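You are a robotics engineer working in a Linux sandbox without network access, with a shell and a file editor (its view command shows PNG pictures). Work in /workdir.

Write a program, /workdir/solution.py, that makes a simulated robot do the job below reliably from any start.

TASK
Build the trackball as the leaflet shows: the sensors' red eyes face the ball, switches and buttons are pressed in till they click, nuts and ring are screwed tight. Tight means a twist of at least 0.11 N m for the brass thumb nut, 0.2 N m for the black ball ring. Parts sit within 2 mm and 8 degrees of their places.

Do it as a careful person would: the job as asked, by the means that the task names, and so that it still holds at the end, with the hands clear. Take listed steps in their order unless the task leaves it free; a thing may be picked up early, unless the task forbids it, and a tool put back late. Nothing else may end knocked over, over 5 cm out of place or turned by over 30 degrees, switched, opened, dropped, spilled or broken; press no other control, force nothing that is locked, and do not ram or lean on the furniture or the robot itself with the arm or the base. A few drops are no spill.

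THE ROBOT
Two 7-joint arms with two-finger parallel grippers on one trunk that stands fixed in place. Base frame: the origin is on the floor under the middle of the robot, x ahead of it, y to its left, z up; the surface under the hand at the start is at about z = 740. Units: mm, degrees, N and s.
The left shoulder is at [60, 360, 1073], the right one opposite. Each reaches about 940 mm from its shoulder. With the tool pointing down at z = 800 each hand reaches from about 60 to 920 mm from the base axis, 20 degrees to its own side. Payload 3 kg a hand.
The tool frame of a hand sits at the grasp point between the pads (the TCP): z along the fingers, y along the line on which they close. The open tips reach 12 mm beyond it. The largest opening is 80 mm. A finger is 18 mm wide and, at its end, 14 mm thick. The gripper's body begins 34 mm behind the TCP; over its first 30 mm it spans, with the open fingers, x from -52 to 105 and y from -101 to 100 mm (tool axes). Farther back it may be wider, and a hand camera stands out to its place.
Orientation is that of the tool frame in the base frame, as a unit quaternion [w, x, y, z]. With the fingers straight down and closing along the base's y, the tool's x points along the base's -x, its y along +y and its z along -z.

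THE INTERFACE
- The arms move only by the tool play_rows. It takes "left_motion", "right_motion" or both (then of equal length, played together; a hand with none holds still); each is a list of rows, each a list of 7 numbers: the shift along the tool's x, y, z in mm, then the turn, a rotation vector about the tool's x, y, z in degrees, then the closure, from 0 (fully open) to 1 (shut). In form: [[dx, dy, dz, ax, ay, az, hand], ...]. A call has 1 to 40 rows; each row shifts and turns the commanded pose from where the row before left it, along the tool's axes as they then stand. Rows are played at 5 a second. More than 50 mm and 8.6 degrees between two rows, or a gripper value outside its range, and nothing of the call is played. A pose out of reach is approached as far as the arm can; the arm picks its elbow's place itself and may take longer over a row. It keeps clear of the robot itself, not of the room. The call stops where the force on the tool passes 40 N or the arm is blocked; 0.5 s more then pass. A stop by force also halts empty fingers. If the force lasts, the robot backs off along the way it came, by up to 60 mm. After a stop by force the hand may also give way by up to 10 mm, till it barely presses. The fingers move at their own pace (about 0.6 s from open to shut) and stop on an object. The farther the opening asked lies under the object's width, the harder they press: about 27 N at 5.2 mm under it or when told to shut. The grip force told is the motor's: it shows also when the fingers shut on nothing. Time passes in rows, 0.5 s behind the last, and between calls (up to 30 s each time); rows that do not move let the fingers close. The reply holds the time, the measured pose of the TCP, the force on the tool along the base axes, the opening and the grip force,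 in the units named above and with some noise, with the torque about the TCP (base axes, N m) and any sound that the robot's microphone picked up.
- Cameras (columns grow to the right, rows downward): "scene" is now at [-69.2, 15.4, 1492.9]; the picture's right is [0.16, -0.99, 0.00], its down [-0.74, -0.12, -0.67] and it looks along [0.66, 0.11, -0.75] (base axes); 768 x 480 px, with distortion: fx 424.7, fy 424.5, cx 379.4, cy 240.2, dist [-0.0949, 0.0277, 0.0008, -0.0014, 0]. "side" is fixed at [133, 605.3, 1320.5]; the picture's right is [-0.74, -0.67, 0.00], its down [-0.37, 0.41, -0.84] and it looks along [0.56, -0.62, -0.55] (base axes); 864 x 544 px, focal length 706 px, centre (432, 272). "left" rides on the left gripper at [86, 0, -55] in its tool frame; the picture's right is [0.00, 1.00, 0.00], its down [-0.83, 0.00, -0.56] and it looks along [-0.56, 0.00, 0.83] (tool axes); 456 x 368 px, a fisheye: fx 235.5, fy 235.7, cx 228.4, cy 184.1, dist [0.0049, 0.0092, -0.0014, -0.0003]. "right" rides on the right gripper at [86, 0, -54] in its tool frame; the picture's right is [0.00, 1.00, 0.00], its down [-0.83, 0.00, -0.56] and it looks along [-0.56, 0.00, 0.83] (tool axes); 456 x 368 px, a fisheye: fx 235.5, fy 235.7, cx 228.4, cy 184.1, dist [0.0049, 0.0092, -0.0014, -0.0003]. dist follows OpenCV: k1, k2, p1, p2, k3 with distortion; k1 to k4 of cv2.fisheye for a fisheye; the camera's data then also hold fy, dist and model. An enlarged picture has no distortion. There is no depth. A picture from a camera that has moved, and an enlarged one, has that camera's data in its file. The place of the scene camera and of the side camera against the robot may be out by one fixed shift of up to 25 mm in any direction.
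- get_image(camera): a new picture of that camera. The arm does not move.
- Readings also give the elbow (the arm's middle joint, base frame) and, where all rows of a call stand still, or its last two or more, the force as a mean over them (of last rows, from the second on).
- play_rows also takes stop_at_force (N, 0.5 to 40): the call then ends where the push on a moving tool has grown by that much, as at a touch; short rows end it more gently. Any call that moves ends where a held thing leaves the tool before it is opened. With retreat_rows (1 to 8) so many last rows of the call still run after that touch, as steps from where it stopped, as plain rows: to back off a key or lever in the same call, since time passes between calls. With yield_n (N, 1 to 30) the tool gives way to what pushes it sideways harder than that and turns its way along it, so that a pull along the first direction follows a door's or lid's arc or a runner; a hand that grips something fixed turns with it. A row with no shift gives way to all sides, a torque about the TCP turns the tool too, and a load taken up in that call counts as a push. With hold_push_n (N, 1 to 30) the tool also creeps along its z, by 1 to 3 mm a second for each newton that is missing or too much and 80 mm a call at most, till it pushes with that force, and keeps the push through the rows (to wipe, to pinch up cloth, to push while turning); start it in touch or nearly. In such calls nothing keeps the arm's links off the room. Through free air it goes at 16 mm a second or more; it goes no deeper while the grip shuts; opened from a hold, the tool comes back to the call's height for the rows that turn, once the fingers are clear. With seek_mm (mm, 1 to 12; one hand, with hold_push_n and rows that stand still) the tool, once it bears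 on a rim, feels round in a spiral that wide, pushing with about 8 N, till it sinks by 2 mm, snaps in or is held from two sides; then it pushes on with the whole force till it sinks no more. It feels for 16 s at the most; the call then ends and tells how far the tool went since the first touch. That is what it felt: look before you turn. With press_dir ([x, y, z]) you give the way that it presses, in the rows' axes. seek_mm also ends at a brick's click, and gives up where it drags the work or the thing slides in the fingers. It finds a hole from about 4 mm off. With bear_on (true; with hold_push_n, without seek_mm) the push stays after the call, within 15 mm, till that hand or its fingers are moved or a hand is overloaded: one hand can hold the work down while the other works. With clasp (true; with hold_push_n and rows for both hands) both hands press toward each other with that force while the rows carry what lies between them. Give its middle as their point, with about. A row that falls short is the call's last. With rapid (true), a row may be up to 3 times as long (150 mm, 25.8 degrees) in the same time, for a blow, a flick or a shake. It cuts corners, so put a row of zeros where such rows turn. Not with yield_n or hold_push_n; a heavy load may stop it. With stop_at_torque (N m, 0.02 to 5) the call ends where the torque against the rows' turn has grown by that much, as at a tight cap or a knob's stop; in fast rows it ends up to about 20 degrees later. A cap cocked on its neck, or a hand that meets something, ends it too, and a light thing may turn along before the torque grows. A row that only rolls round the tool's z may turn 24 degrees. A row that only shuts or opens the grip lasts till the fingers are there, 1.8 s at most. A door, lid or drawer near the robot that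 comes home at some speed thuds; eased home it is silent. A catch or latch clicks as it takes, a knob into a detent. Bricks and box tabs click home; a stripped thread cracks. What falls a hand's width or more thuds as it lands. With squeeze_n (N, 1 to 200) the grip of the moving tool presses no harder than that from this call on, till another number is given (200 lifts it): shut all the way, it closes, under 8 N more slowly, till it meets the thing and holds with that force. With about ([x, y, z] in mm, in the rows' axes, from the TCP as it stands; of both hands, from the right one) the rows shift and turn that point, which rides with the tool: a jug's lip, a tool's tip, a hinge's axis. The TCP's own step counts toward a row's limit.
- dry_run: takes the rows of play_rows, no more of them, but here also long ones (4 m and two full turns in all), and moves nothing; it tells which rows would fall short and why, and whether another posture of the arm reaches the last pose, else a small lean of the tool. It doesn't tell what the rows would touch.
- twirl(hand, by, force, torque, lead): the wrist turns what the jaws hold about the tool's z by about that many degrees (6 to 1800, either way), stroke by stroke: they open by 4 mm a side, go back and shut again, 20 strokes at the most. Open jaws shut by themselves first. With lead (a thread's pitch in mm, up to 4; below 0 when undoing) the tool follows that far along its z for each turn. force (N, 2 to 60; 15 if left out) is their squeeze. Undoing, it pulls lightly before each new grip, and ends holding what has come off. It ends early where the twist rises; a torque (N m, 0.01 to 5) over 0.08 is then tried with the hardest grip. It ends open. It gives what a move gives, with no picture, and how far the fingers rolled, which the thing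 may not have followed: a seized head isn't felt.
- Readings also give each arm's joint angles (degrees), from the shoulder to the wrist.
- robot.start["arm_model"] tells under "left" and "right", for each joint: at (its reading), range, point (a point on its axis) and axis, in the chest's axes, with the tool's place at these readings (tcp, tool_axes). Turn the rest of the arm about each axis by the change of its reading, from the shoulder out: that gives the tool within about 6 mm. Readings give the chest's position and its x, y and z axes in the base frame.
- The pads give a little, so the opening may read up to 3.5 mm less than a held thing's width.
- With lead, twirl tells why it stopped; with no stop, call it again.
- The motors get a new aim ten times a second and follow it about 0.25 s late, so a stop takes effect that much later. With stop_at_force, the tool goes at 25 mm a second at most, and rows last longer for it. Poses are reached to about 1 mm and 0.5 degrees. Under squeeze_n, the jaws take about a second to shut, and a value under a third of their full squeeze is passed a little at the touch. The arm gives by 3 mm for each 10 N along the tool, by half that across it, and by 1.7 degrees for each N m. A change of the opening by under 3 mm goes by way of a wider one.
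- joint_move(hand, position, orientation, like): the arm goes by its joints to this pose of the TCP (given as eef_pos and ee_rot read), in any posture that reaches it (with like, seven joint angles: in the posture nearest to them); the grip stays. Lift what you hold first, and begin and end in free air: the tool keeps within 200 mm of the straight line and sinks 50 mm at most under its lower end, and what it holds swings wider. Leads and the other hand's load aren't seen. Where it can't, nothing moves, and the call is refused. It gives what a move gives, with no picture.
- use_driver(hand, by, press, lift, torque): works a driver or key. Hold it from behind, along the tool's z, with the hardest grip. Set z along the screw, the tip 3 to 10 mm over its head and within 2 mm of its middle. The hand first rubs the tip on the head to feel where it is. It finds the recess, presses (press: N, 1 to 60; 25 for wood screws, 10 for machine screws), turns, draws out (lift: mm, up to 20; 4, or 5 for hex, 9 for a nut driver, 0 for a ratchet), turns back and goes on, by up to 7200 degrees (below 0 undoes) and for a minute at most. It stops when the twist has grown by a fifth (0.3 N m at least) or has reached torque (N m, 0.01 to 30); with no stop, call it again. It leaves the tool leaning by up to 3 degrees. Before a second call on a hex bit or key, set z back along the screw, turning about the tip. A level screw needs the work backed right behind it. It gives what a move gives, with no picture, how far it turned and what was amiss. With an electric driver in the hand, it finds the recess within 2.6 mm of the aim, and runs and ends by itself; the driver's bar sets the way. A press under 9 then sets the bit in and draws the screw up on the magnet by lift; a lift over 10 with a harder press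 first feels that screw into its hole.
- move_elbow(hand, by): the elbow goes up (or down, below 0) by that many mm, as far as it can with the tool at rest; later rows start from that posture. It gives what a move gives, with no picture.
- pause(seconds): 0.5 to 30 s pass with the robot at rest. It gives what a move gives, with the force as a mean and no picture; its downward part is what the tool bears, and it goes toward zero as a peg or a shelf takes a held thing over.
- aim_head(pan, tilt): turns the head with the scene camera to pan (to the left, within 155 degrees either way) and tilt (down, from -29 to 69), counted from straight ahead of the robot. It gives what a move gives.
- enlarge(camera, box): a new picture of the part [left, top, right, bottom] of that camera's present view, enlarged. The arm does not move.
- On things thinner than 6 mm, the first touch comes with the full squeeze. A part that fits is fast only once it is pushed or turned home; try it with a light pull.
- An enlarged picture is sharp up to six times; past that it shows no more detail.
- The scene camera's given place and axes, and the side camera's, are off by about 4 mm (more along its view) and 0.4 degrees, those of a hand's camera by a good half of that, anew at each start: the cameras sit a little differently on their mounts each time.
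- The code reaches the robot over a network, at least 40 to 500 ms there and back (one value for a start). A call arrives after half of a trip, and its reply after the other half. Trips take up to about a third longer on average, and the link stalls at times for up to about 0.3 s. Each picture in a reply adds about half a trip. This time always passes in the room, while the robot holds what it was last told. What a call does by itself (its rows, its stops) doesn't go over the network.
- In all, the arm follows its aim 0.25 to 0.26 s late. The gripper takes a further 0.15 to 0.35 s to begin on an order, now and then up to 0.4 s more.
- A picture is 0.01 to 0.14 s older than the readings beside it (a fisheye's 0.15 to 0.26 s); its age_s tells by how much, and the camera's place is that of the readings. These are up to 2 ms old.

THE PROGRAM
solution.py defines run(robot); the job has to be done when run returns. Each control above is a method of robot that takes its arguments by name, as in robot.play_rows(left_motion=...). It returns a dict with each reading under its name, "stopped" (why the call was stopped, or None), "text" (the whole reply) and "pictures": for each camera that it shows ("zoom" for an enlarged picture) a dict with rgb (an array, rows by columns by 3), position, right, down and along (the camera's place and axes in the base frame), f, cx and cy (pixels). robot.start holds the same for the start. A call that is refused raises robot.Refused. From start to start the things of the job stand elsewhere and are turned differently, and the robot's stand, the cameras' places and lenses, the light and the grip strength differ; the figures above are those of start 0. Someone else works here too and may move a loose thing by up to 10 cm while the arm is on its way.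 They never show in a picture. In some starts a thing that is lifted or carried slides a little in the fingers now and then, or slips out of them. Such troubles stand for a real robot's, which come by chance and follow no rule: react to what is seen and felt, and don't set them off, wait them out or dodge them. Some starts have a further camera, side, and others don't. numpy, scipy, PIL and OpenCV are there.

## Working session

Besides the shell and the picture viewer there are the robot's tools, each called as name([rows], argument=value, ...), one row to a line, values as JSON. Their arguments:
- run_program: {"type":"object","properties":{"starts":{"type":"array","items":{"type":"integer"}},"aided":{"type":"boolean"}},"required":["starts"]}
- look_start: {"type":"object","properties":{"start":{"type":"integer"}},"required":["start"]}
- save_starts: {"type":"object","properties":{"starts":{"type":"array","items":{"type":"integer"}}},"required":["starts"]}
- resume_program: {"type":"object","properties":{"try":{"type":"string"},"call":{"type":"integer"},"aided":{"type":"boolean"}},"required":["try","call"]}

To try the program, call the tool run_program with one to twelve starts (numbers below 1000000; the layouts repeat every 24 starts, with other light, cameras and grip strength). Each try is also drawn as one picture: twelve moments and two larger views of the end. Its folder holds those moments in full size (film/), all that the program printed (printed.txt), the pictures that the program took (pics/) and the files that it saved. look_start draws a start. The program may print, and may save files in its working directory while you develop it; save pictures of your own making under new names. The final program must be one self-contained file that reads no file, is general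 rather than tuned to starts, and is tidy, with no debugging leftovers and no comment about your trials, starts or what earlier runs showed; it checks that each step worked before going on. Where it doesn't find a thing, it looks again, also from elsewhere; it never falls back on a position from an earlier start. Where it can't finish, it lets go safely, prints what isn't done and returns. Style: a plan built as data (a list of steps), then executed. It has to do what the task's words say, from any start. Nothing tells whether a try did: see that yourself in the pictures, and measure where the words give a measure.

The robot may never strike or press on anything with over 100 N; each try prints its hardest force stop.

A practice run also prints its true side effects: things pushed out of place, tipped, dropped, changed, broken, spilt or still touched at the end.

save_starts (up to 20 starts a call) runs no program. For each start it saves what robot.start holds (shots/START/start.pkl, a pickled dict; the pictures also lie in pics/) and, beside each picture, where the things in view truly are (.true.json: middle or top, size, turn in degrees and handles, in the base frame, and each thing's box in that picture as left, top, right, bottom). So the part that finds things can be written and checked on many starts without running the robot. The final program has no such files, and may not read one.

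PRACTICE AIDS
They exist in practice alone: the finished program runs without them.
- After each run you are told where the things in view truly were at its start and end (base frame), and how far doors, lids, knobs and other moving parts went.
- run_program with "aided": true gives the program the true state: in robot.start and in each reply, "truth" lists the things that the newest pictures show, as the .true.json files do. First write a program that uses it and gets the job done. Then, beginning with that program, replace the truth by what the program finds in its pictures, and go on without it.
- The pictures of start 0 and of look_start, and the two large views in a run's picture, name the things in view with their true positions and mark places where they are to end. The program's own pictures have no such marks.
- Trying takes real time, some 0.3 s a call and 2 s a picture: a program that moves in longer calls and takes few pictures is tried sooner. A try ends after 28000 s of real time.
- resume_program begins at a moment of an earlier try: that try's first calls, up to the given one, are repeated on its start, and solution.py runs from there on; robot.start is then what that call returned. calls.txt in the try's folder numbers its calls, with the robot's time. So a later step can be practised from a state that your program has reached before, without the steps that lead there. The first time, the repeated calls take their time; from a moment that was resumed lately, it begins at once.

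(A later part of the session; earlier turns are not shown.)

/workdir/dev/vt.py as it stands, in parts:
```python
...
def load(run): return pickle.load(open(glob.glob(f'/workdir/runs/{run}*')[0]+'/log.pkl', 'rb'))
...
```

```bash
cd /workdir; cat dev/fitbase.py; echo ------; cat dev/fitparts.py; echo -----; cat dev/e13.py; echo ----; cat dev/sheet.py; cat dev/mont.py; cat dev/mk.sh; cat dev/base1.json; ls runs; ls runs/016_start0; ls shots | head -30
```

```text
from fit0 import *
import json
L=load('005')
def model(x):
    S=[]
    S.append((slab(x['bx'],x['by'],x['br'],[0,-9]),'dark',0))
    S.append((put(slab(x['pcx'],x['pcy'],2,[0,0.3]),x['pcu']),'green',1))
    for sg in (1,-1):
        S.append((put(box(-x['sx'],x['sx'],-x['sy'],x['sy'],0.3,x['sh']),x['su'],sg*x['sv']),'white',2))
        S.append((put(box(-x['fx'],x['fx'],sg*x['f0'],sg*x['f1'],0.3,x['fh']),x['fu']),'white',2))
        S.append((put(box(x['kr']-x['kx'],x['kr']+x['kx'],-x['ky'],x['ky'],0,x['kh']),x['cu'],0,0,sg*x['ka']),'white',2))
        for a in (0,120,240):
            S.append((put(box(x['rr']-x['rx'],x['rr']+x['rx'],sg*x['q2'],sg*x['q1'],0,x['rh']),x['cu'],0,0,a),'white',2))
            for q in (1,-1):
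                S.append((put(box(x['rr']+q*(x['rx']-2.2),x['rr']+q*x['rx'],sg*x['q0'],sg*x['q1'],0,x['rh2']),x['cu'],0,0,a),'white',2))
            S.append((put(box(x['rr']-x['rx'],x['rr']+x['rx'],sg*x['q0'],sg*x['q1'],0,x['rf']),x['cu'],0,0,a),'white',2))
    for u,v in ((x['p0'],0),(x['p1'],x['pv']),(x['p1'],-x['pv'])):
        S.append((put(lathe([(x['pr'],0),(x['pr'],x['ph'])],24),u,v),'dark',2))
        S.append((put(lathe([(x['tr'],x['ph']),(x['tr'],x['th']-1),(x['tr']-1,x['th'])],24),u,v),'grey',3))
    return [(put(V,x['X'],x['Y'],x['Z'],x['A']),c,l) for V,c,l in S]
x=dict(X=633.5,Y=20,Z=758,A=0,bx=78,by=50,br=8,pcx=22,pcy=45,pcu=-32,sx=7.4,sy=12.4,sh=6,su=-34,sv=30,fu=-34,fx=5.4,f0=5.7,f1=14,fh=20,kr=36,kx=6.5,ky=11.5,kh=7,ka=60,cu=28,rr=18,rx=10.4,q0=11,q1=19,q2=16.7,rh=12,rh2=12,rf=4,p0=-66,p1=67,pv=39,pr=4.5,ph=22,tr=2.5,th=34)
for h in 'lr':
    for i in range(6): x[h+str(i)]=0
C=[h+str(i) for h in 'lr' for i in range(6)]
if __name__=='__main__':
    import fit0; fit0.OFF=np.float32(sys.argv[1])
    E=[e for e in L if e['tag'][-1] in 'ab' and e['tag'][:4] in('left','righ')]
    V=[view(e) for e in E]
    x,r,o=joint(V,model,x,['X','Y','Z','A']+C,[16,12,8],spacing=12); print({k:round(float(v),2) for k,v in x.items()})
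    x,r,o=joint(V,model,x,[k for k in x if k not in('rf',)],[8,6,4,3,2],spacing=10); print({k:round(float(v),2) for k,v in x.items()})
    print([(e['tag'],round(float(np.median(abs(q))),2)) for e,q in zip(E,r)])
    json.dump(x,open('/workdir/dev/base0.json','w'))
    cv2.imwrite('/workdir/pics/a.png',np.vstack([np.hstack([draw(V[i][0](x),model(x),1.15) for i in row]) for row in ((0,10,20),(1,11,21))]))
------
import fit0, json
from fit0 import *
fit0.OFF=np.float32(0.5)
B=json.load(open('base1.json')); C={k:B[k] for k in B if k[0] in 'lr' and k[1:].isdigit()}
C.update(l0=-0.3,l1=1.8,l2=1.8,l3=0,l4=0.03,l5=0.14,r0=0.45,r1=0.67,r2=-3.4,r3=-0.26,r4=0.06,r5=-0.04)
L=load('004'); ims=[]
def go(name,sel,model,x,free,reaches=(14,10,6,4,3,2),thr=1.0):
    E=[e for e in L if sel(e['tag'],e) and 'model' not in e['pic']]; V=[view(e) for e in E]; x={**C,**x}
    M=lambda x:[(put(v,x['X'],x['Y'],x['Z'],x['A']),c,l) for v,c,l in model(x)]
    x,r,o=joint(V,M,x,[k for k in 'XYZA' if k in free],reaches[:2],verbose=False,thr=thr)
    x,r,o=joint(V,M,x,free,reaches[2:],verbose=False,thr=thr)
    print(name,{k:round(float(x[k]),2) for k in free},[round(float(np.median(abs(q))),2) for q in r])
    ims.extend(draw(v[0](x),M(x),0.85) for v in V[:2]); return x
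ax=lambda V:V[:,[2,0,1]]
if __name__=='__main__':
  go('roller',lambda t,e:t=='rollerz',lambda x:[(ax(lathe([(x['a'],-x['c']),(x['a'],x['c'])])),'grey',0)]+[(ax(lathe([(x['b']-.6,s*x['c']),(x['b'],s*(x['c']+.6)),(x['b'],s*(x['d']-.6)),(x['b']-.6,s*x['d'])])),'grey',0) for s in (1,-1)],dict(X=664,Y=138,Z=759,A=90,a=5,b=7,c=11,d=16),list('XYZAabcd'))
  go('wheel',lambda t,e:t[:5]=='wheel',lambda x:[(ax(lathe([(x['a']-1,-x['c']),(x['a'],1-x['c']),(x['a'],x['c']-1),(x['a']-1,x['c'])])),'grey',0),(ax(lathe([(x['b'],-x['d']),(x['b'],x['d'])])),'white',0)],dict(X=732,Y=138,Z=763,A=90,a=14,b=2.2,c=4,d=11),list('XYZAabcd'))
  go('switch',lambda t,e:t=='switchz',lambda x:[(slab(x['a'],x['b'],1,[0,x['c']]),'teal',0),(box(-x['d'],x['d'],-x['e'],x['e'],x['c'],x['f']),'white',1)],dict(X=495,Y=189,Z=740,A=11,a=10,b=5,c=15.5,d=2.5,e=1.7,f=17),list('XYZAabcdef'))
  go('sensor',lambda t,e:t=='sensorz',lambda x:[(slab(x['a'],x['b'],1,[0,x['c']]),'blue',0),(np.array([[-x['d'],x['e'],x['c']+.1],[x['d'],x['e'],x['c']+.1],[0,-x['f'],x['c']+.1]]),'white',1)],dict(X=644,Y=-209,Z=747,A=175,a=9,b=4,c=21,d=4,e=2.7,f=3),list('XYZAabcdef'))
  go('button',lambda t,e:t=='buttonz',lambda x:[(lathe([(x['a'],0),(x['a'],x['b'])]),'red',0),(lathe([(x['c'],x['b']),(x['c'],x['d']-2),(x['c']-2,x['d'])]),'red',0)],dict(X=397,Y=170,Z=740,A=0,a=12,b=7,c=14,d=18),list('XYabcd'))
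  go('nut',lambda t,e:t=='nutz',lambda x:[(lathe([(x['a'],0),(x['a'],x['b'])]),'brass',0),(lathe([(x['c'],x['b']),(x['c'],17),(x['c']-1,18)]),'brass',0)],dict(X=566,Y=180,Z=747,A=0,a=5.5,b=7,c=9),list('XYabc'))
  while len(ims)%4: ims.append(ims[0]*0)
  cv2.imwrite('/workdir/pics/a.png',np.vstack([np.hstack(ims[i:i+4]) for i in range(0,len(ims),4)]))
  x=go('cover',lambda t,e:t=='coverz',lambda x:[(slab(x['a'],x['b'],x['r'],[0,x['c']]),'white',0)],dict(X=603,Y=-110,Z=747,A=179,a=79,b=51,c=25,r=9),list('XYAabcr'))
  Es=[e for e in L if e['tag']=='coverz']; out=[]
  for e in Es[1:2]:
    pic=view(e)[0](x)
    for z in (x['Z']+x['c'],): 
        q=dict(pic); T=Rz(x['A']); q['position']=T.T@(pic['position']-[x['X'],x['Y'],0])
        for k in ('right','down','along'): q[k]=T.T@pic[k]
        q['cx']-=.5;q['cy']-=.5
        out.append(np.rot90(rectify(q,(0,0),z,84,56,9),-1))
  cv2.imwrite('/workdir/pics/b.png',np.vstack(out))
-----
SH = {'left': np.array([60, 360, 1073.]), 'right': np.array([60, -360, 1073.])}
def reach(h, p, R):
    z = R[:, 2]; d = p-207*z-SH[h]; a = d@z; return np.hypot(a, np.linalg.norm(d-a*z)-88)
def leaned(h, p, yaw):
    az = np.degrees(np.arctan2(*(p-SH[h])[[1, 0]]))
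    for lean in range(0, 31, 3):
        R = Rz(az)@Ry(-lean)@Rz(yaw)@R0
        if reach(h, p, R) < 708: break
    a = Rot.from_matrix(R@R0).as_euler('ZYX', degrees=True); a[0] += 360*np.round((az+yaw-a[0])/360); return a
def run(robot):
    x = Z(robot); things = []
    def note(r):
        for t in r.get('truth', []):
            for u in things:
                if u['name'] == t['name'] and np.linalg.norm(np.array(u['centre'])-t['centre']) < 15: break
            else: things.append(t)
    call = x.call
    def logged(name, **k):
        r = call(name, **k); x.last['truth'] = r.get('truth', []); return r
    x.call = logged
    note(robot.start); x.keep('scene', robot.start['pictures']['scene'], 'start')
    SV = {'left': [600, 240, 1100], 'right': [600, -200, 1100]}
    for h in SV: x.mv(h, SV[h], [0, 12], still=1)
    x.call('aim_head', pan=3, tilt=47)
    pic = x.img('scene', 'scene'); note(x.last)
    cov = [t for t in things if 'wheel' in t['name']][0]; Bc = np.array([cov['centre'][0]-99, cov['centre'][1]-118, 759.4])
    for du, dv in ((-120, -170), (-120, 200), (100, -170), (100, 200)): x.zoom('scene', pic, Bc+[du, dv, -10], 130, 'scenez'); note(x.last)
    for h, sg in (('left', 1), ('right', -1)):
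        pic = x.img(h, 'survey'); note(x.last)
        for du in (-130, 100):
            for dv in (30+sg*40, 30+sg*290): x.zoom(h, pic, Bc+[du, dv, -10], 95, 'tile'); note(x.last)
        for w in (70, 20):
            x.fingers(h, w); x.fingers(h, w, n=2); x.snap(h, x.pose(h)[0], 120 if w == 70 else 70, f'fingers{w}')
    parts = [t for t in things if any(n in t['name'] for n in ('roller', 'sensor', 'wheel', 'cover', 'yellow ball', 'click switch', 'thumb nut', 'ball ring', 'red button')) and abs(t['centre'][1]) < 600]
    print([(t['name'], t['centre']) for t in things if t not in parts]); print(len(parts))
    for h, sg in (('left', 1), ('right', -1)):
        x.mv('left' if h == 'right' else 'right', [480, -sg*380, 1050], [0])
        az = np.degrees(np.arctan2(*(Bc-SH[h])[[1, 0]]))
        for k, (yaw, pitch, dist) in enumerate([(0, 15, 200), (sg*-80, 15, 180), (sg*-160, 10, 180), (sg*70, 15, 180), (0, -12, 190)]):
            p = look_pos(Bc, dist, az+yaw, pitch)
            x.mv(h, p, [az+yaw, pitch], width=60, still=2); x.snap(h, Bc, 115, f'base{k}')
            if k in (0, 2): x.snap(h, x.pose(h)[0], 120, 'fingers60')
        mine = [t for t in parts if (t['centre'][1] > Bc[1]-20) == (h == 'left') and ('roller' not in t['name'] or abs(t['centre'][0]-Bc[0]) < 40)]
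        while mine:
            t = min(mine, key=lambda t: np.linalg.norm(x.pose(h)[0]-t['centre'])); mine.remove(t); P = np.array(t['centre']); size = max(t['size'])
            up = 150 if size > 100 else 85; half = {158: 125, 58: 70, 44: 60}.get(size, 50); tag = t['name'].split()[-1]
            first = -55 if x.cmd[h][1][0] < np.degrees(np.arctan2(*(P-SH[h])[[1, 0]])) else 55
            for k, (yaw, z) in enumerate([(first, up), (-first, up), (-first, 75 if size > 100 else 45)]):
                p = P+[0, 0, z]
                if k == 0: x.mv(h, np.r_[x.cmd[h][0][:2], max(p[2], x.cmd[h][0][2], 850)], x.cmd[h][1])
                x.mv(h, p, leaned(h, p, yaw), width=70, still=2); x.snap(h, P, half if k < 2 else half*1.25, f'{tag}{k}'); x.log[-1]['part'] = t
        x.rel(h, [-40, 0, 120])
    x.save()
----
import sys, pickle, cv2, numpy as np
# sheet.py run tagprefix[,..] size cols perstart
run, tags, size, cols, per = sys.argv[1], sys.argv[2].split(','), int(sys.argv[3]), int(sys.argv[4]), int(sys.argv[5])
ims=[]
for s in range(12):
    L=pickle.load(open(f'/workdir/runs/{run}_start{s}/log.pkl','rb'))
    for t in tags:
        for e in [e for e in L if e['tag']==t][:per]:
            im=cv2.resize(e['pic']['rgb'][...,::-1],(size,size),interpolation=cv2.INTER_AREA); cv2.putText(im,f"{s} {t}",(2,12),0,.4,(0,255,255)); ims.append(im)
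while len(ims)%cols: ims.append(ims[0]*0)
cv2.imwrite('/tmp/m.png',np.vstack([np.hstack(ims[i:i+cols]) for i in range(0,len(ims),cols)]))
import sys, cv2, numpy as np
# usage: mont.py out cols scale files...
out, cols, sc = sys.argv[1], int(sys.argv[2]), float(sys.argv[3]); fs = sys.argv[4:]
ims = [cv2.imread(f) for f in fs]
H = max(i.shape[0] for i in ims); W = max(i.shape[1] for i in ims)
t = []
for f, i in zip(fs, ims):
    c = np.zeros((H, W, 3), np.uint8); c[:i.shape[0], :i.shape[1]] = i
    c = cv2.resize(c, None, fx=sc, fy=sc, interpolation=cv2.INTER_CUBIC if sc > 1 else cv2.INTER_AREA)
    cv2.putText(c, f.split('/')[-1][:-4], (3, 14), 0, 0.45, (0, 255, 255), 1); t.append(c)
while len(t) % cols: t.append(np.zeros_like(t[0]))
cv2.imwrite(out, np.vstack([np.hstack(t[i:i+cols]) for i in range(0, len(t), cols)]))
#!/bin/bash
cat /workdir/dev/xlib.py "$1" > /workdir/solution.py
{"X": 633.3693061022909, "Y": 20.2033892560746, "Z": 759.5, "A": -0.05988844601929956, "bx": 78.71309770163977, "by": 50.68234803838696, "br": 8.828459402420872, "pcx": 22.003305661308854, "pcy": 45.0064841908462, "pcu": -31.98601195644712, "sx": 7.241260019158779, "sy": 12.204826314052376, "sh": 5.754047209974636, "su": -33.99825913062301, "sv": 30.0672708848044, "fu": -33.99935038182285, "fx": 5.4470819567983275, "f0": 6.03401797827886, "f1": 14.075161527480594, "fh": 20.124757536372886, "kr": 36.902876783129265, "kx": 6.4551956160412445, "ky": 11.406324990967283, "kh": 8.499296661323077, "ka": 60.09314141094535, "cu": 26.116491267689486, "rr": 20.54305313236512, "rx": 9.894083167383025, "q0": 11.668690714074199, "q1": 18.944999967940706, "q2": 18.00793631721621, "rh": 11.436966574012061, "rh2": 11.309780671275664, "rf": 4, "p0": -67.00008586852816, "p1": 66.0338894510911, "pv": 37.98851487399645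, "pr": 4.5182196226888705, "ph": 22.01474720457567, "tr": 2.4037201308379648, "th": 32.81457508242166, "l0": 0.21069276780962787, "l1": 1.7624431305869, "l2": 0.7625918159897073, "l3": -0.035092800683469504, "l4": 0.07102342476631253, "l5": 0.1450263679412763, "r0": 1.0614304365559533, "r1": 0.9613872436111397, "r2": -4.685988626868549, "r3": -0.186399313311273, "r4": 0.12857087557581093, "r5": -0.0004914469228507457}002_start0
003_start0
004_start0
005_start0
006_start0
007_start0
008_start0
009_start0
010_start0
011_start0
012_start0
013_start0
014_start0
015_start0
016_start0
016_start1
016_start10
016_start11
016_start2
016_start3
016_start4
016_start5
016_start6
016_start7
016_start8
016_start9
calls.txt
film
film.png
log.pkl
pics
printed.txt
solution.py
0
1
10
11
2
3
4
5
6
7
8
9
```

```bash
cd /workdir; cat dev/e7.py dev/e8.py dev/e10.py dev/e11.py dev/e12.py; echo; cat dev/e5.py | head -40
```

```text
def run(robot):
    x = Z(robot); h = 'right'
    top = 25.5
    for i, (P, uv) in enumerate([([593, -210, 756], (-67, 0)), ([741, -11, 756], (66, -38))]):
        x.pick(h, P, 0, 11.5, 32, f'nut{i}')
        T = B+[*uv, top+9]
        x.insert(h, T, 0, 11.5, f'nut{i}', force=5, over=0)
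        if i == 0:
            for j in range(5):
                r = x.call('twirl', hand=h, by=360, force=15, torque=0.14, lead=1.0); x.show(h, 'twirl', r); x.sync(h)
                x.snap(h, T, 50, 'tw')
                if 'twist' in r['text'] and j > 1 and r['stopped']: break
        else:
            r = x.call('twirl', hand=h, by=1800, force=15, torque=0.14, lead=1.0); x.show(h, 'twirl', r); x.sync(h)
        x.grip[h] = 1-x.last[h+'_width']/80
        x.leave(h, 30, T, f'nut{i}')
    x.save()
def full(r): print('   >>', r['stopped'], '||', ' | '.join(x for x in r['text'].split('\n') if not x.startswith(('left_', 'right_', 'chest', 'head', 'truth'))), '|| keys', [k for k in r if not k.startswith(('left_', 'right_'))])
def run(robot):
    x = Z(robot); h = 'right'
    top = 25.5
    x.grip[h] = 1-28/80
    T = B+[66, -38, top+9]
    for j in range(3):
        r = x.call('twirl', hand=h, by=1800, force=15, torque=0.14, lead=0.8); x.show(h, 'twirl', r); full(r); x.sync(h)
        if r['stopped'] or 'twist' in r['text']: break
    x.grip[h] = 1-x.last[h+'_width']/80
    x.leave(h, 30, T, 'nut1')
    T = B+[-68, -1, top+10]
    x.mv(h, T+[0, 0, 60], [0]); x.mv(h, T+[0, 0, 11.5], [0], step=10, stop_at_force=8)
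    for j in range(2):
        r = x.call('twirl', hand=h, by=720, force=15, torque=0.14, lead=0.8); x.show(h, 'twirl', r); full(r); x.sync(h)
        if r['stopped'] or 'twist' in r['text']: break
    x.grip[h] = 1-x.last[h+'_width']/80
    x.leave(h, 30, T, 'nut0')
    x.save()
def full(r): return ' | '.join(x for x in r['text'].split('\n') if not x.startswith(('left_', 'right_', 'chest', 'head', 'truth', 'time')))[:90]
def truth(x, h, P):
    r = x.call('get_image', camera=h); out = []
    for t in r.get('truth', []):
        if 'nut' in t['name'] and np.linalg.norm(np.array(t['centre'])-P) < 10 or 'chassis' in t['name']: out.append((t['centre'], t['yaw']))
    return out
def run(robot):
    x = Z(robot); h = 'left'
    T = np.array([697, 57, 793.9])
    x.mv(h, T+[0, 0, 60], [60], width=30); x.mv(h, T+[0, 0, 9], [60], step=10, stop_at_force=8)
    print(truth(x, h, T))
    x.fingers(h, 0, squeeze_n=200)
    for j in range(5):
        r = x.mv(h, x.cmd[h][0], [x.cmd[h][1][0]+(5 if j else -20)], astep=2); print('loosen', r['left_torque'], x.angles(h)[0].round(1), truth(x, h, T))
    for j in range(9):
        r = x.mv(h, x.cmd[h][0], [x.cmd[h][1][0]-5], astep=2); print('tighten', r['left_torque'], x.angles(h)[0].round(1), truth(x, h, T))
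    for deep in (14, 11.5, 9, 6.5, 4):
        x.fingers(h, 26); x.mv(h, T+[0, 0, deep], [60], step=4); x.fingers(h, 0); tq = []
        for j in range(10):
            r = x.mv(h, x.cmd[h][0], [x.cmd[h][1][0]-6], astep=6); tq.append(r['left_torque'][2])
        res = []
        for lim in (0.1, 0.12, 0.14, 0.16, 0.18, 0.22):
            x.fingers(h, 26); x.mv(h, T+[0, 0, deep], [60], step=4); x.fingers(h, 0)
            r = x.mv(h, x.cmd[h][0], [30], astep=2, stop_at_torque=lim); res.append((lim, round(60-x.angles(h)[0])))
            if not r['stopped']: break
        print('deep', deep, 'w', r['left_width'], 'mean tq', np.mean(tq).round(3), tq, res, truth(x, h, T))
def full(r): return ' | '.join(x for x in r['text'].split('\n') if not x.startswith(('left_', 'right_', 'chest', 'head', 'truth', 'time')))[:90]
def truth(x, h):
    r = x.call('get_image', camera='side'); out = []
    for t in r.get('truth', []):
        if 'ring' in t['name'] or 'chassis' in t['name']: out.append((t['centre'], t['yaw']))
    return out
def run(robot):
    x = Z(robot); B = np.array([632., 17.6, 759.4]); Rb = Rz(1)
    x.mv('left', [480, 380, 1050], [0]); h = 'right'
    x.mv(h, [760, -166, 900], [0])
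    x.pick(h, [760, -166, 752], 0, 8.2, 74, 'ring')
    C = B+Rb@[26, 0, 30.5]
    x.mv(h, C+[0, 0, 80], [200])
    x.insert(h, C, 200, 8.2, 'ring', force=5, over=0, hover=22)
    print(truth(x, h))
    for j in range(6):
        x.fingers(h, 0)
        r = x.call('play_rows', right_motion=[[0, 0, 0, 0, 0, 15, 1]]*18, stop_at_torque=0.1, hold_push_n=5); x.show(h, f'stroke{j}', r); print(truth(x, h))
        x.sync(h)
        if r['stopped']: break
        x.fingers(h, 64); p = x.cmd[h][0].copy(); x.rel(h, [0, 0, 20]); x.mv(h, p+[0, 0, 20], [200]); x.mv(h, p, [200], step=8, stop_at_force=8)
    for tq in (0.15, 0.2, 0.25, 0.3, 0.35):
        x.fingers(h, 62); p = x.cmd[h][0].copy(); x.rel(h, [0, 0, 20]); x.mv(h, p+[0, 0, 20], [20]); x.mv(h, p, [20], step=8, stop_at_force=8); x.fingers(h, 0)
        r = x.call('play_rows', right_motion=[[0, 0, 0, 0, 0, 3, 1]]*20, stop_at_torque=tq, hold_push_n=12); x.show(h, f'tq{tq}', r); print(truth(x, h)); x.sync(h)
    x.leave(h, 62, C, 'ring')
    x.mv(h, [480, -380, 1050], [0]); h = 'left'
    for i, (P, v) in enumerate([([397, 170, 749], -30), ([498, 286, 749], 30)]):
        x.mv(h, np.array(P)+[0, 0, 120], [0])
        x.pick(h, P, 0, 11.5, 42, f'button{i}')
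        T = B+Rb@[-34, v, 25.5+1.4]
        x.insert(h, T, 0, 11.5, f'button{i}', force=15, over=3)
        x.leave(h, 36, T, f'button{i}')
    x.save()
def truth(x, h, n):
    r = x.call('get_image', camera='side'); out = []
    for t in r.get('truth', []):
        if n in t['name'] or 'chassis' in t['name']: out.append((t['centre'], t['yaw']))
    return out
def run(robot):
    x = Z(robot); B = np.array([632.3, 17.8, 759.4]); Rb = Rz(0.7); h = 'left'
    for v in (30, -30):
        T = B+Rb@[-34, v, 37+12]
        x.mv(h, T+[0, 0, 30], [0], width=0); x.mv(h, T+[0, 0, 5], [0], step=10)
        for f in (5, 10, 15, 20, 25):
            r = x.mv(h, T-[0, 0, 12], [0], step=2, stop_at_force=f); x.show(h, f'press{f}', r); print(truth(x, h, 'button'))
            if 'snap' in r['text'] and f > 10: break
        x.rel(h, [0, 0, 30])
    C = B+Rb@[26, 0, 38.7]
    x.mv(h, C+[0, 0, 40], [20], width=66)
    for tq in (0.35, 0.4, 0.45, 0.5, 0.6, 0.8):
        x.mv(h, C+[0, 0, 20], [20]); x.mv(h, C, [20], step=8, stop_at_force=8); x.fingers(h, 0)
        r = x.call('play_rows', left_motion=[[0, 0, 0, 0, 0, 3, 1]]*14, stop_at_torque=tq, hold_push_n=12); x.show(h, f'tq{tq}', r); print(truth(x, h, 'ring')); x.sync(h)
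        x.fingers(h, 62); x.rel(h, [0, 0, 20])

def run(robot):
    x = Z(robot); h = 'left'
    x.mv('right', [480, -380, 1050], [0])
    for i, (X_, ang, yaw) in enumerate([(664, 0, -90), (616, 120, -150), (568, 240, -30)]):
        x.pick(h, [X_, 138.3, 758.7], -90, 7, 24, f'roller{i}')
        T = B+polar(20.5, ang)+[0, 0, 10.5]
        x.insert(h, T, yaw, 7, f'roller{i}'); x.leave(h, 15, T, f'roller{i}')
    x.mv(h, [480, 380, 1050], [0]); h = 'right'
    # sensors: eye direction = truth yaw - 90; grip across the width for the first, across the thickness for the second
    x.pick(h, [644.4, -209.1, 757.3], 85, 9, 32, 'sensor0')      # eye at 85 = tool yaw
    T = B+polar(36.9, -60)+[0, 0, 10.3]
    x.insert(h, T, 120, 9, 'sensor0'); x.leave(h, 23, T, 'sensor0')
    x.pick(h, [745, -107, 757.3], 40, 15, 22, 'sensor1')         # eye at 130 = tool yaw + 90
    T = B+polar(36.9, 60)+[0, 0, 10.3]
    x.insert(h, T, 150, 15, 'sensor1'); x.leave(h, 13, T, 'sensor1')
    x.mv(h, [480, -380, 1050], [0]); h = 'left'
    x.pick(h, [732.4, 138.3, 762.8], 0, 18, 22, 'wheel')
    T = B+[-34, 0, 16]
    x.insert(h, T, 0, 18, 'wheel'); x.leave(h, 15, T, 'wheel')
    for i, (P, yaw, v) in enumerate([([495.5, 189, 748.5], 11, 30), ([704, 339, 748.5], -51, -30)]):
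        x.pick(h, P, yaw, 11, 24, f'switch{i}')
        T = B+[-34, v, 8.5]
        x.insert(h, T, -90, 11, f'switch{i}')
        for j in range(3):
            r = x.rel(h, [0, 0, -2], step=1, stop_at_force=8); x.show(h, 'press', r)
        x.rel(h, [0, 0, 2]); x.leave(h, 16, T, f'switch{i}')
    x.mv(h, look_pos(B, 190, -90, 20), [-90, 20], still=1, width=80); x.snap(h, B, 100, 'all')
    x.save()
```

View /workdir/start0/pics/000_scene.png

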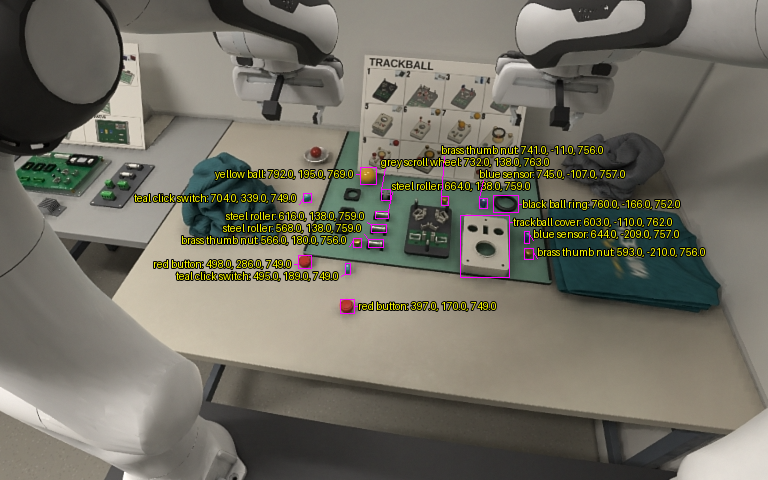

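```bash
cd /workdir; python dev/sheet.py 016 survey 380 4 1; cp /tmp/m.png /tmp/m1.png; python - <<'E'
import pickle,cv2,numpy as np
L=pickle.load(open('runs/016_start7/log.pkl','rb'))
print([ (e['tag'],e['cam'][0]) for e in L])
ims=[cv2.resize(e['pic']['rgb'][...,::-1],(400,400)) for e in L if e['tag']=='tile']
cv2.imwrite('/tmp/m2.png',np.vstack([np.hstack(ims[:4]),np.hstack(ims[4:])]))
e=[e for e in L if e['tag']=='tile'][0]
print({k:v for k,v in e['pic'].items() if k!='rgb'})
print(e['state'])
E
```

```text
[('start', 's'), ('scene', 's'), ('scenez', 's'), ('scenez', 's'), ('scenez', 's'), ('scenez', 's'), ('survey', 'l'), ('tile', 'l'), ('tile', 'l'), ('tile', 'l'), ('tile', 'l'), ('fingers70', 'l'), ('fingers20', 'l'), ('survey', 'r'), ('tile', 'r'), ('tile', 'r'), ('tile', 'r'), ('tile', 'r'), ('fingers70', 'r'), ('fingers20', 'r'), ('base0', 'l'), ('fingers60', 'l'), ('base1', 'l'), ('base2', 'l'), ('fingers60', 'l'), ('base3', 'l'), ('base4', 'l'), ('sensor0', 'l'), ('sensor1', 'l'), ('sensor2', 'l'), ('roller0', 'l'), ('roller1', 'l'), ('roller2', 'l'), ('roller0', 'l'), ('roller1', 'l'), ('roller2', 'l'), ('wheel0', 'l'), ('wheel1', 'l'), ('wheel2', 'l'), ('switch0', 'l'), ('switch1', 'l'), ('switch2', 'l'), ('switch0', 'l'), ('switch1', 'l'), ('switch2', 'l'), ('button0', 'l'), ('button1', 'l'), ('button2', 'l'), ('button0', 'l'), ('button1', 'l'), ('button2', 'l'), ('ball0', 'l'), ('ball1', 'l'), ('ball2', 'l'), ('base0', 'r'), ('fingers60', 'r'), ('base1', 'r'), ('base2', 'r'), ('fingers60', 'r'), ('base3', 'r'), ('base4', 'r'), ('cover0', 'r'), ('cover1', 'r'), ('cover2', 'r'), ('nut0', 'r'), ('nut1', 'r'), ('nut2', 'r'), ('sensor0', 'r'), ('sensor1', 'r'), ('sensor2', 'r'), ('ring0', 'r'), ('ring1', 'r'), ('ring2', 'r'), ('nut0', 'r'), ('nut1', 'r'), ('nut2',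 'r'), ('nut0', 'r'), ('nut1', 'r'), ('nut2', 'r')]
{'position': array([ 526.5,  238.8, 1170.1]), 'right': array([-0.0039,  1.    ,  0.0021]), 'down': array([0.9252, 0.0028, 0.3795]), 'along': array([ 0.3795,  0.0034, -0.9252]), 'f': 410.0, 'cx': 308.0, 'cy': 477.9, 'age_s': 0.214}
{'stopped': None, 'time': 4.3, 'left_eef_pos': [598.9, 239.4, 1099.5], 'left_ee_rot': [-0.104, -0.002, 0.995, 0.001], 'left_force': [-0.2, 0.7, 0.7], 'left_torque': [-0.01, 0.0, -0.02], 'left_width': 80.0, 'left_grasp_force': 0.0, 'left_joint angles': [6.9, 6.9, 5.2, 103.7, 1.8, 81.2, 11.8], 'left_elbow': [179.5, 338.9, 1377.2], 'right_eef_pos': [598.9, -198.9, 1100.8], 'right_ee_rot': [-0.106, -0.001, 0.994, 0.002], 'right_force': [0.3, 0.0, 0.5], 'right_torque': [0.01, 0.0, 0.0], 'right_width': 80.3, 'right_grasp_force': 0.1, 'right_joint angles': [14.5, 8.6, 1.0, 101.2, 3.3, 81.9, 14.7], 'right_elbow': [184.1, -327.9, 1371.7], 'chest position': [0.1, -0.0, 1073.1], 'chest axes': [[1.0, 0.0, 0.0], [0.0, 1.0, 0.0], [0.0, 0.0, 1.0]], 'head pan, tilt': [3.1, 47.0], 'truth': [{'name': 'steel roller', 'centre': [568.0, 238.0, 759.0], 'size': [32.0, 14.0, 14.0], 'yaw': -90.0, 'tilt': 11, 'foot_top_z': [751.0, 767.0]}, {'name': 'steel roller', 'centre': [616.0, 238.0, 759.0], 'size': [32.0, 14.0, 14.0], 'yaw': -90.0, 'tilt': 11, 'foot_top_z': [751.0, 767.0]}, {'name': 'steel roller', 'centre': [664.0, 238.0, 759.0], 'size': [32.0, 14.0, 14.0], 'yaw': -90.0, 'tilt': 11, 'foot_top_z': [751.0, 767.0]}, {'name': 'blue sensor', 'centre': [744.0, -135.0, 757.0], 'size': [18.0, 8.0, 21.0], 'yaw': 177.0, 'tilt': 0, 'foot_top_z': [747.0, 768.0]}, {'name': 'blue sensor', 'centre': [650.0, 198.0, 757.0], 'size': [18.0, 8.0, 21.0], 'yaw': 81.0, 'tilt': 0, 'foot_top_z': [747.0, 768.0]}, {'name': 'grey scroll wheel',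 'centre': [732.0, 238.0, 763.0], 'size': [22.0, 28.0, 28.0], 'yaw': -90.0, 'tilt': 15, 'foot_top_z': [746.0, 780.0]}, {'name': 'trackball cover', 'centre': [568.0, -7.0, 762.0], 'size': [102.0, 158.0, 29.0], 'yaw': 87.0, 'tilt': 0, 'foot_top_z': [747.0, 776.0]}, {'name': 'yellow ball', 'centre': [501.0, 423.0, 762.0], 'size': [44.0, 44.0, 44.0], 'yaw': -48.0, 'tilt': 0, 'foot_top_z': [740.0, 784.0]}, {'name': 'teal click switch', 'centre': [751.0, 163.0, 755.0], 'size': [20.0, 10.0, 17.0], 'yaw': -45.0, 'tilt': 0, 'foot_top_z': [747.0, 764.0]}, {'name': 'teal click switch', 'centre': [500.0, 156.0, 749.0], 'size': [20.0, 10.0, 17.0], 'yaw': 142.0, 'tilt': 0, 'foot_top_z': [740.0, 757.0]}, {'name': 'brass thumb nut', 'centre': [728.0, 42.0, 756.0], 'size': [18.0, 18.0, 18.0], 'yaw': 131.0, 'tilt': 0, 'foot_top_z': [747.0, 765.0]}, {'name': 'brass thumb nut', 'centre': [738.0, 80.0, 756.0], 'size': [18.0, 18.0, 18.0], 'yaw': -126.0, 'tilt': 0, 'foot_top_z': [747.0, 765.0]}, {'name': 'brass thumb nut', 'centre': [656.0, -121.0, 756.0], 'size': [18.0, 18.0, 18.0], 'yaw': -124.0, 'tilt': 0, 'foot_top_z': [747.0, 765.0]}, {'name': 'black ball ring', 'centre': [760.0, -66.0, 752.0], 'size': [58.0, 58.0, 10.0], 'yaw': -90.0, 'tilt': 0, 'foot_top_z': [747.0, 757.0]}, {'name': 'red button', 'centre': [505.0, 297.0, 749.0], 'size': [28.0, 28.0, 18.0], 'yaw': 59.0, 'tilt': 0, 'foot_top_z': [740.0, 758.0]}, {'name': 'red button', 'centre': [501.0, 219.0, 754.0], 'size': [28.0, 28.0, 18.0], 'yaw': 88.0, 'tilt': 90, 'foot_top_z': [734.0, 773.0]}], "left joints allow a turn about the tool's z of": [220.0, -100.0], "right joints allow a turn about the tool's z of": [100.0, -220.0]}
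```

View /tmp/m1.png

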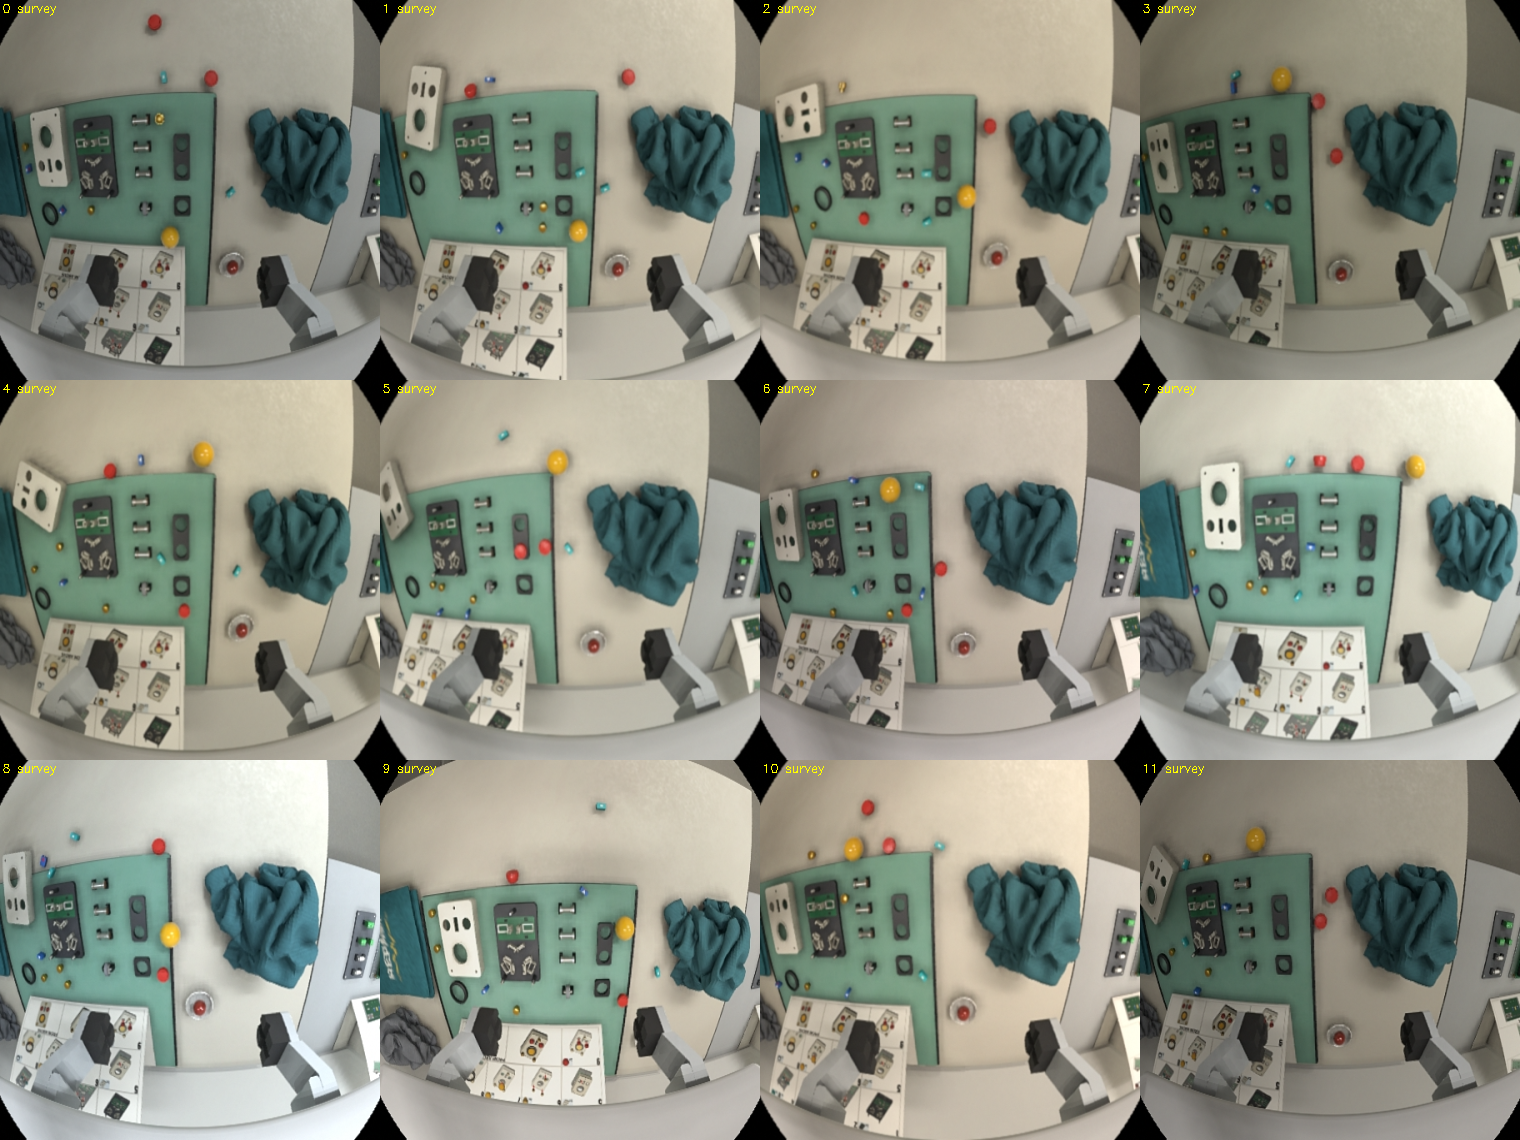

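View /tmp/m2.png

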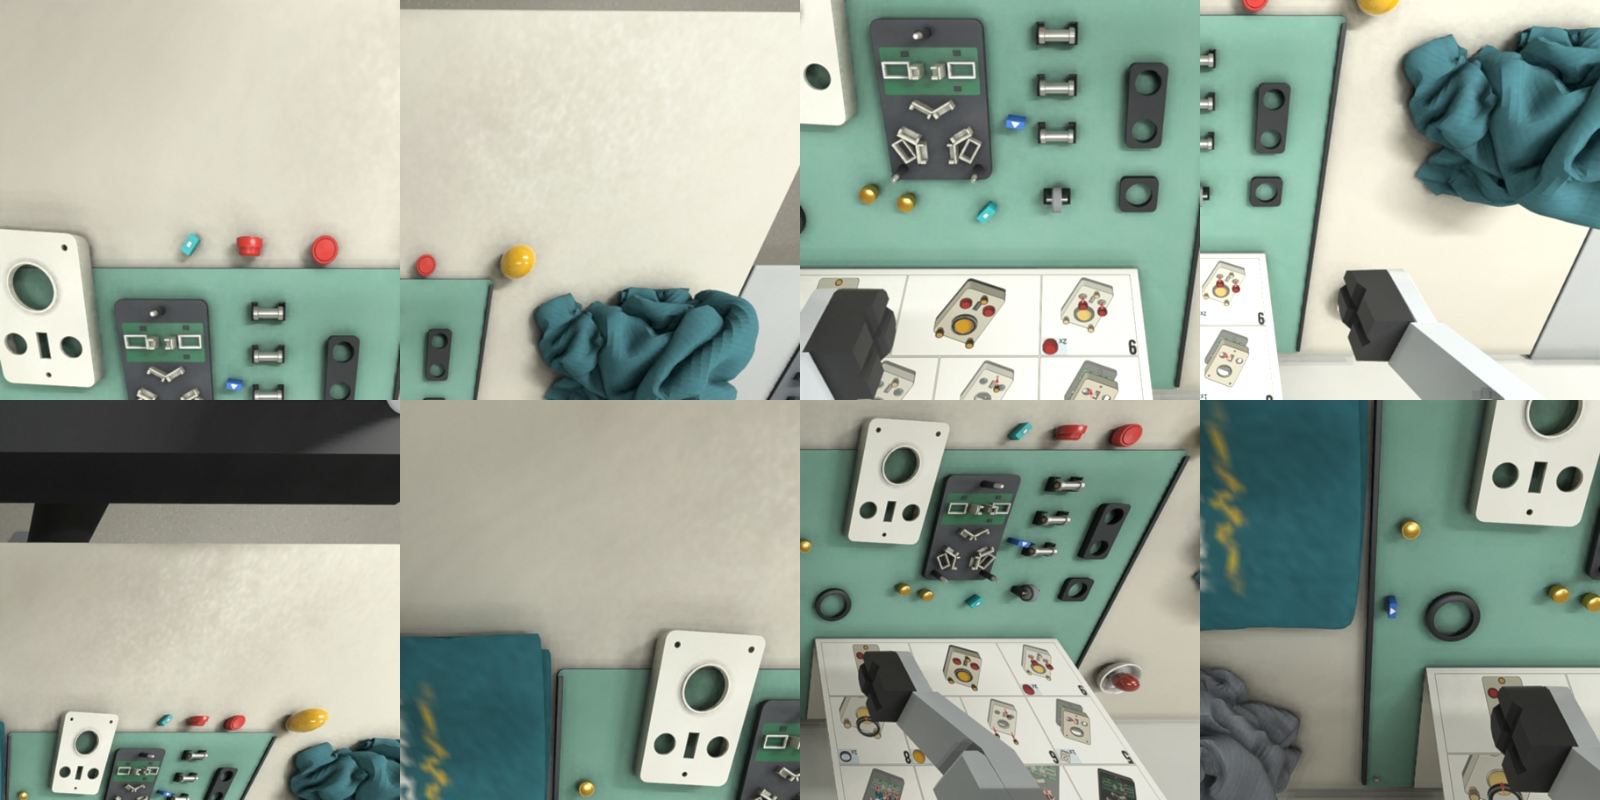

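```bash
cd /workdir; python - <<'E'
import pickle,cv2,numpy as np
L=pickle.load(open('runs/016_start8/log.pkl','rb'))
tags=['fingers70','fingers20','fingers60','base0','base2','sensor0','sensor1','sensor2','roller0','wheel0','switch0','button0','nut0','ring0','cover0','ball0']
ims=[]
for t in tags:
    e=[e for e in L if e['tag']==t][0]
    im=cv2.resize(e['pic']['rgb'][...,::-1],(390,390)); cv2.putText(im,t,(2,14),0,.5,(0,255,255)); ims.append(im)
cv2.imwrite('/tmp/m2.png',np.vstack([np.hstack(ims[i:i+4]) for i in range(0,16,4)]))
E
```

```text
(no output)
```

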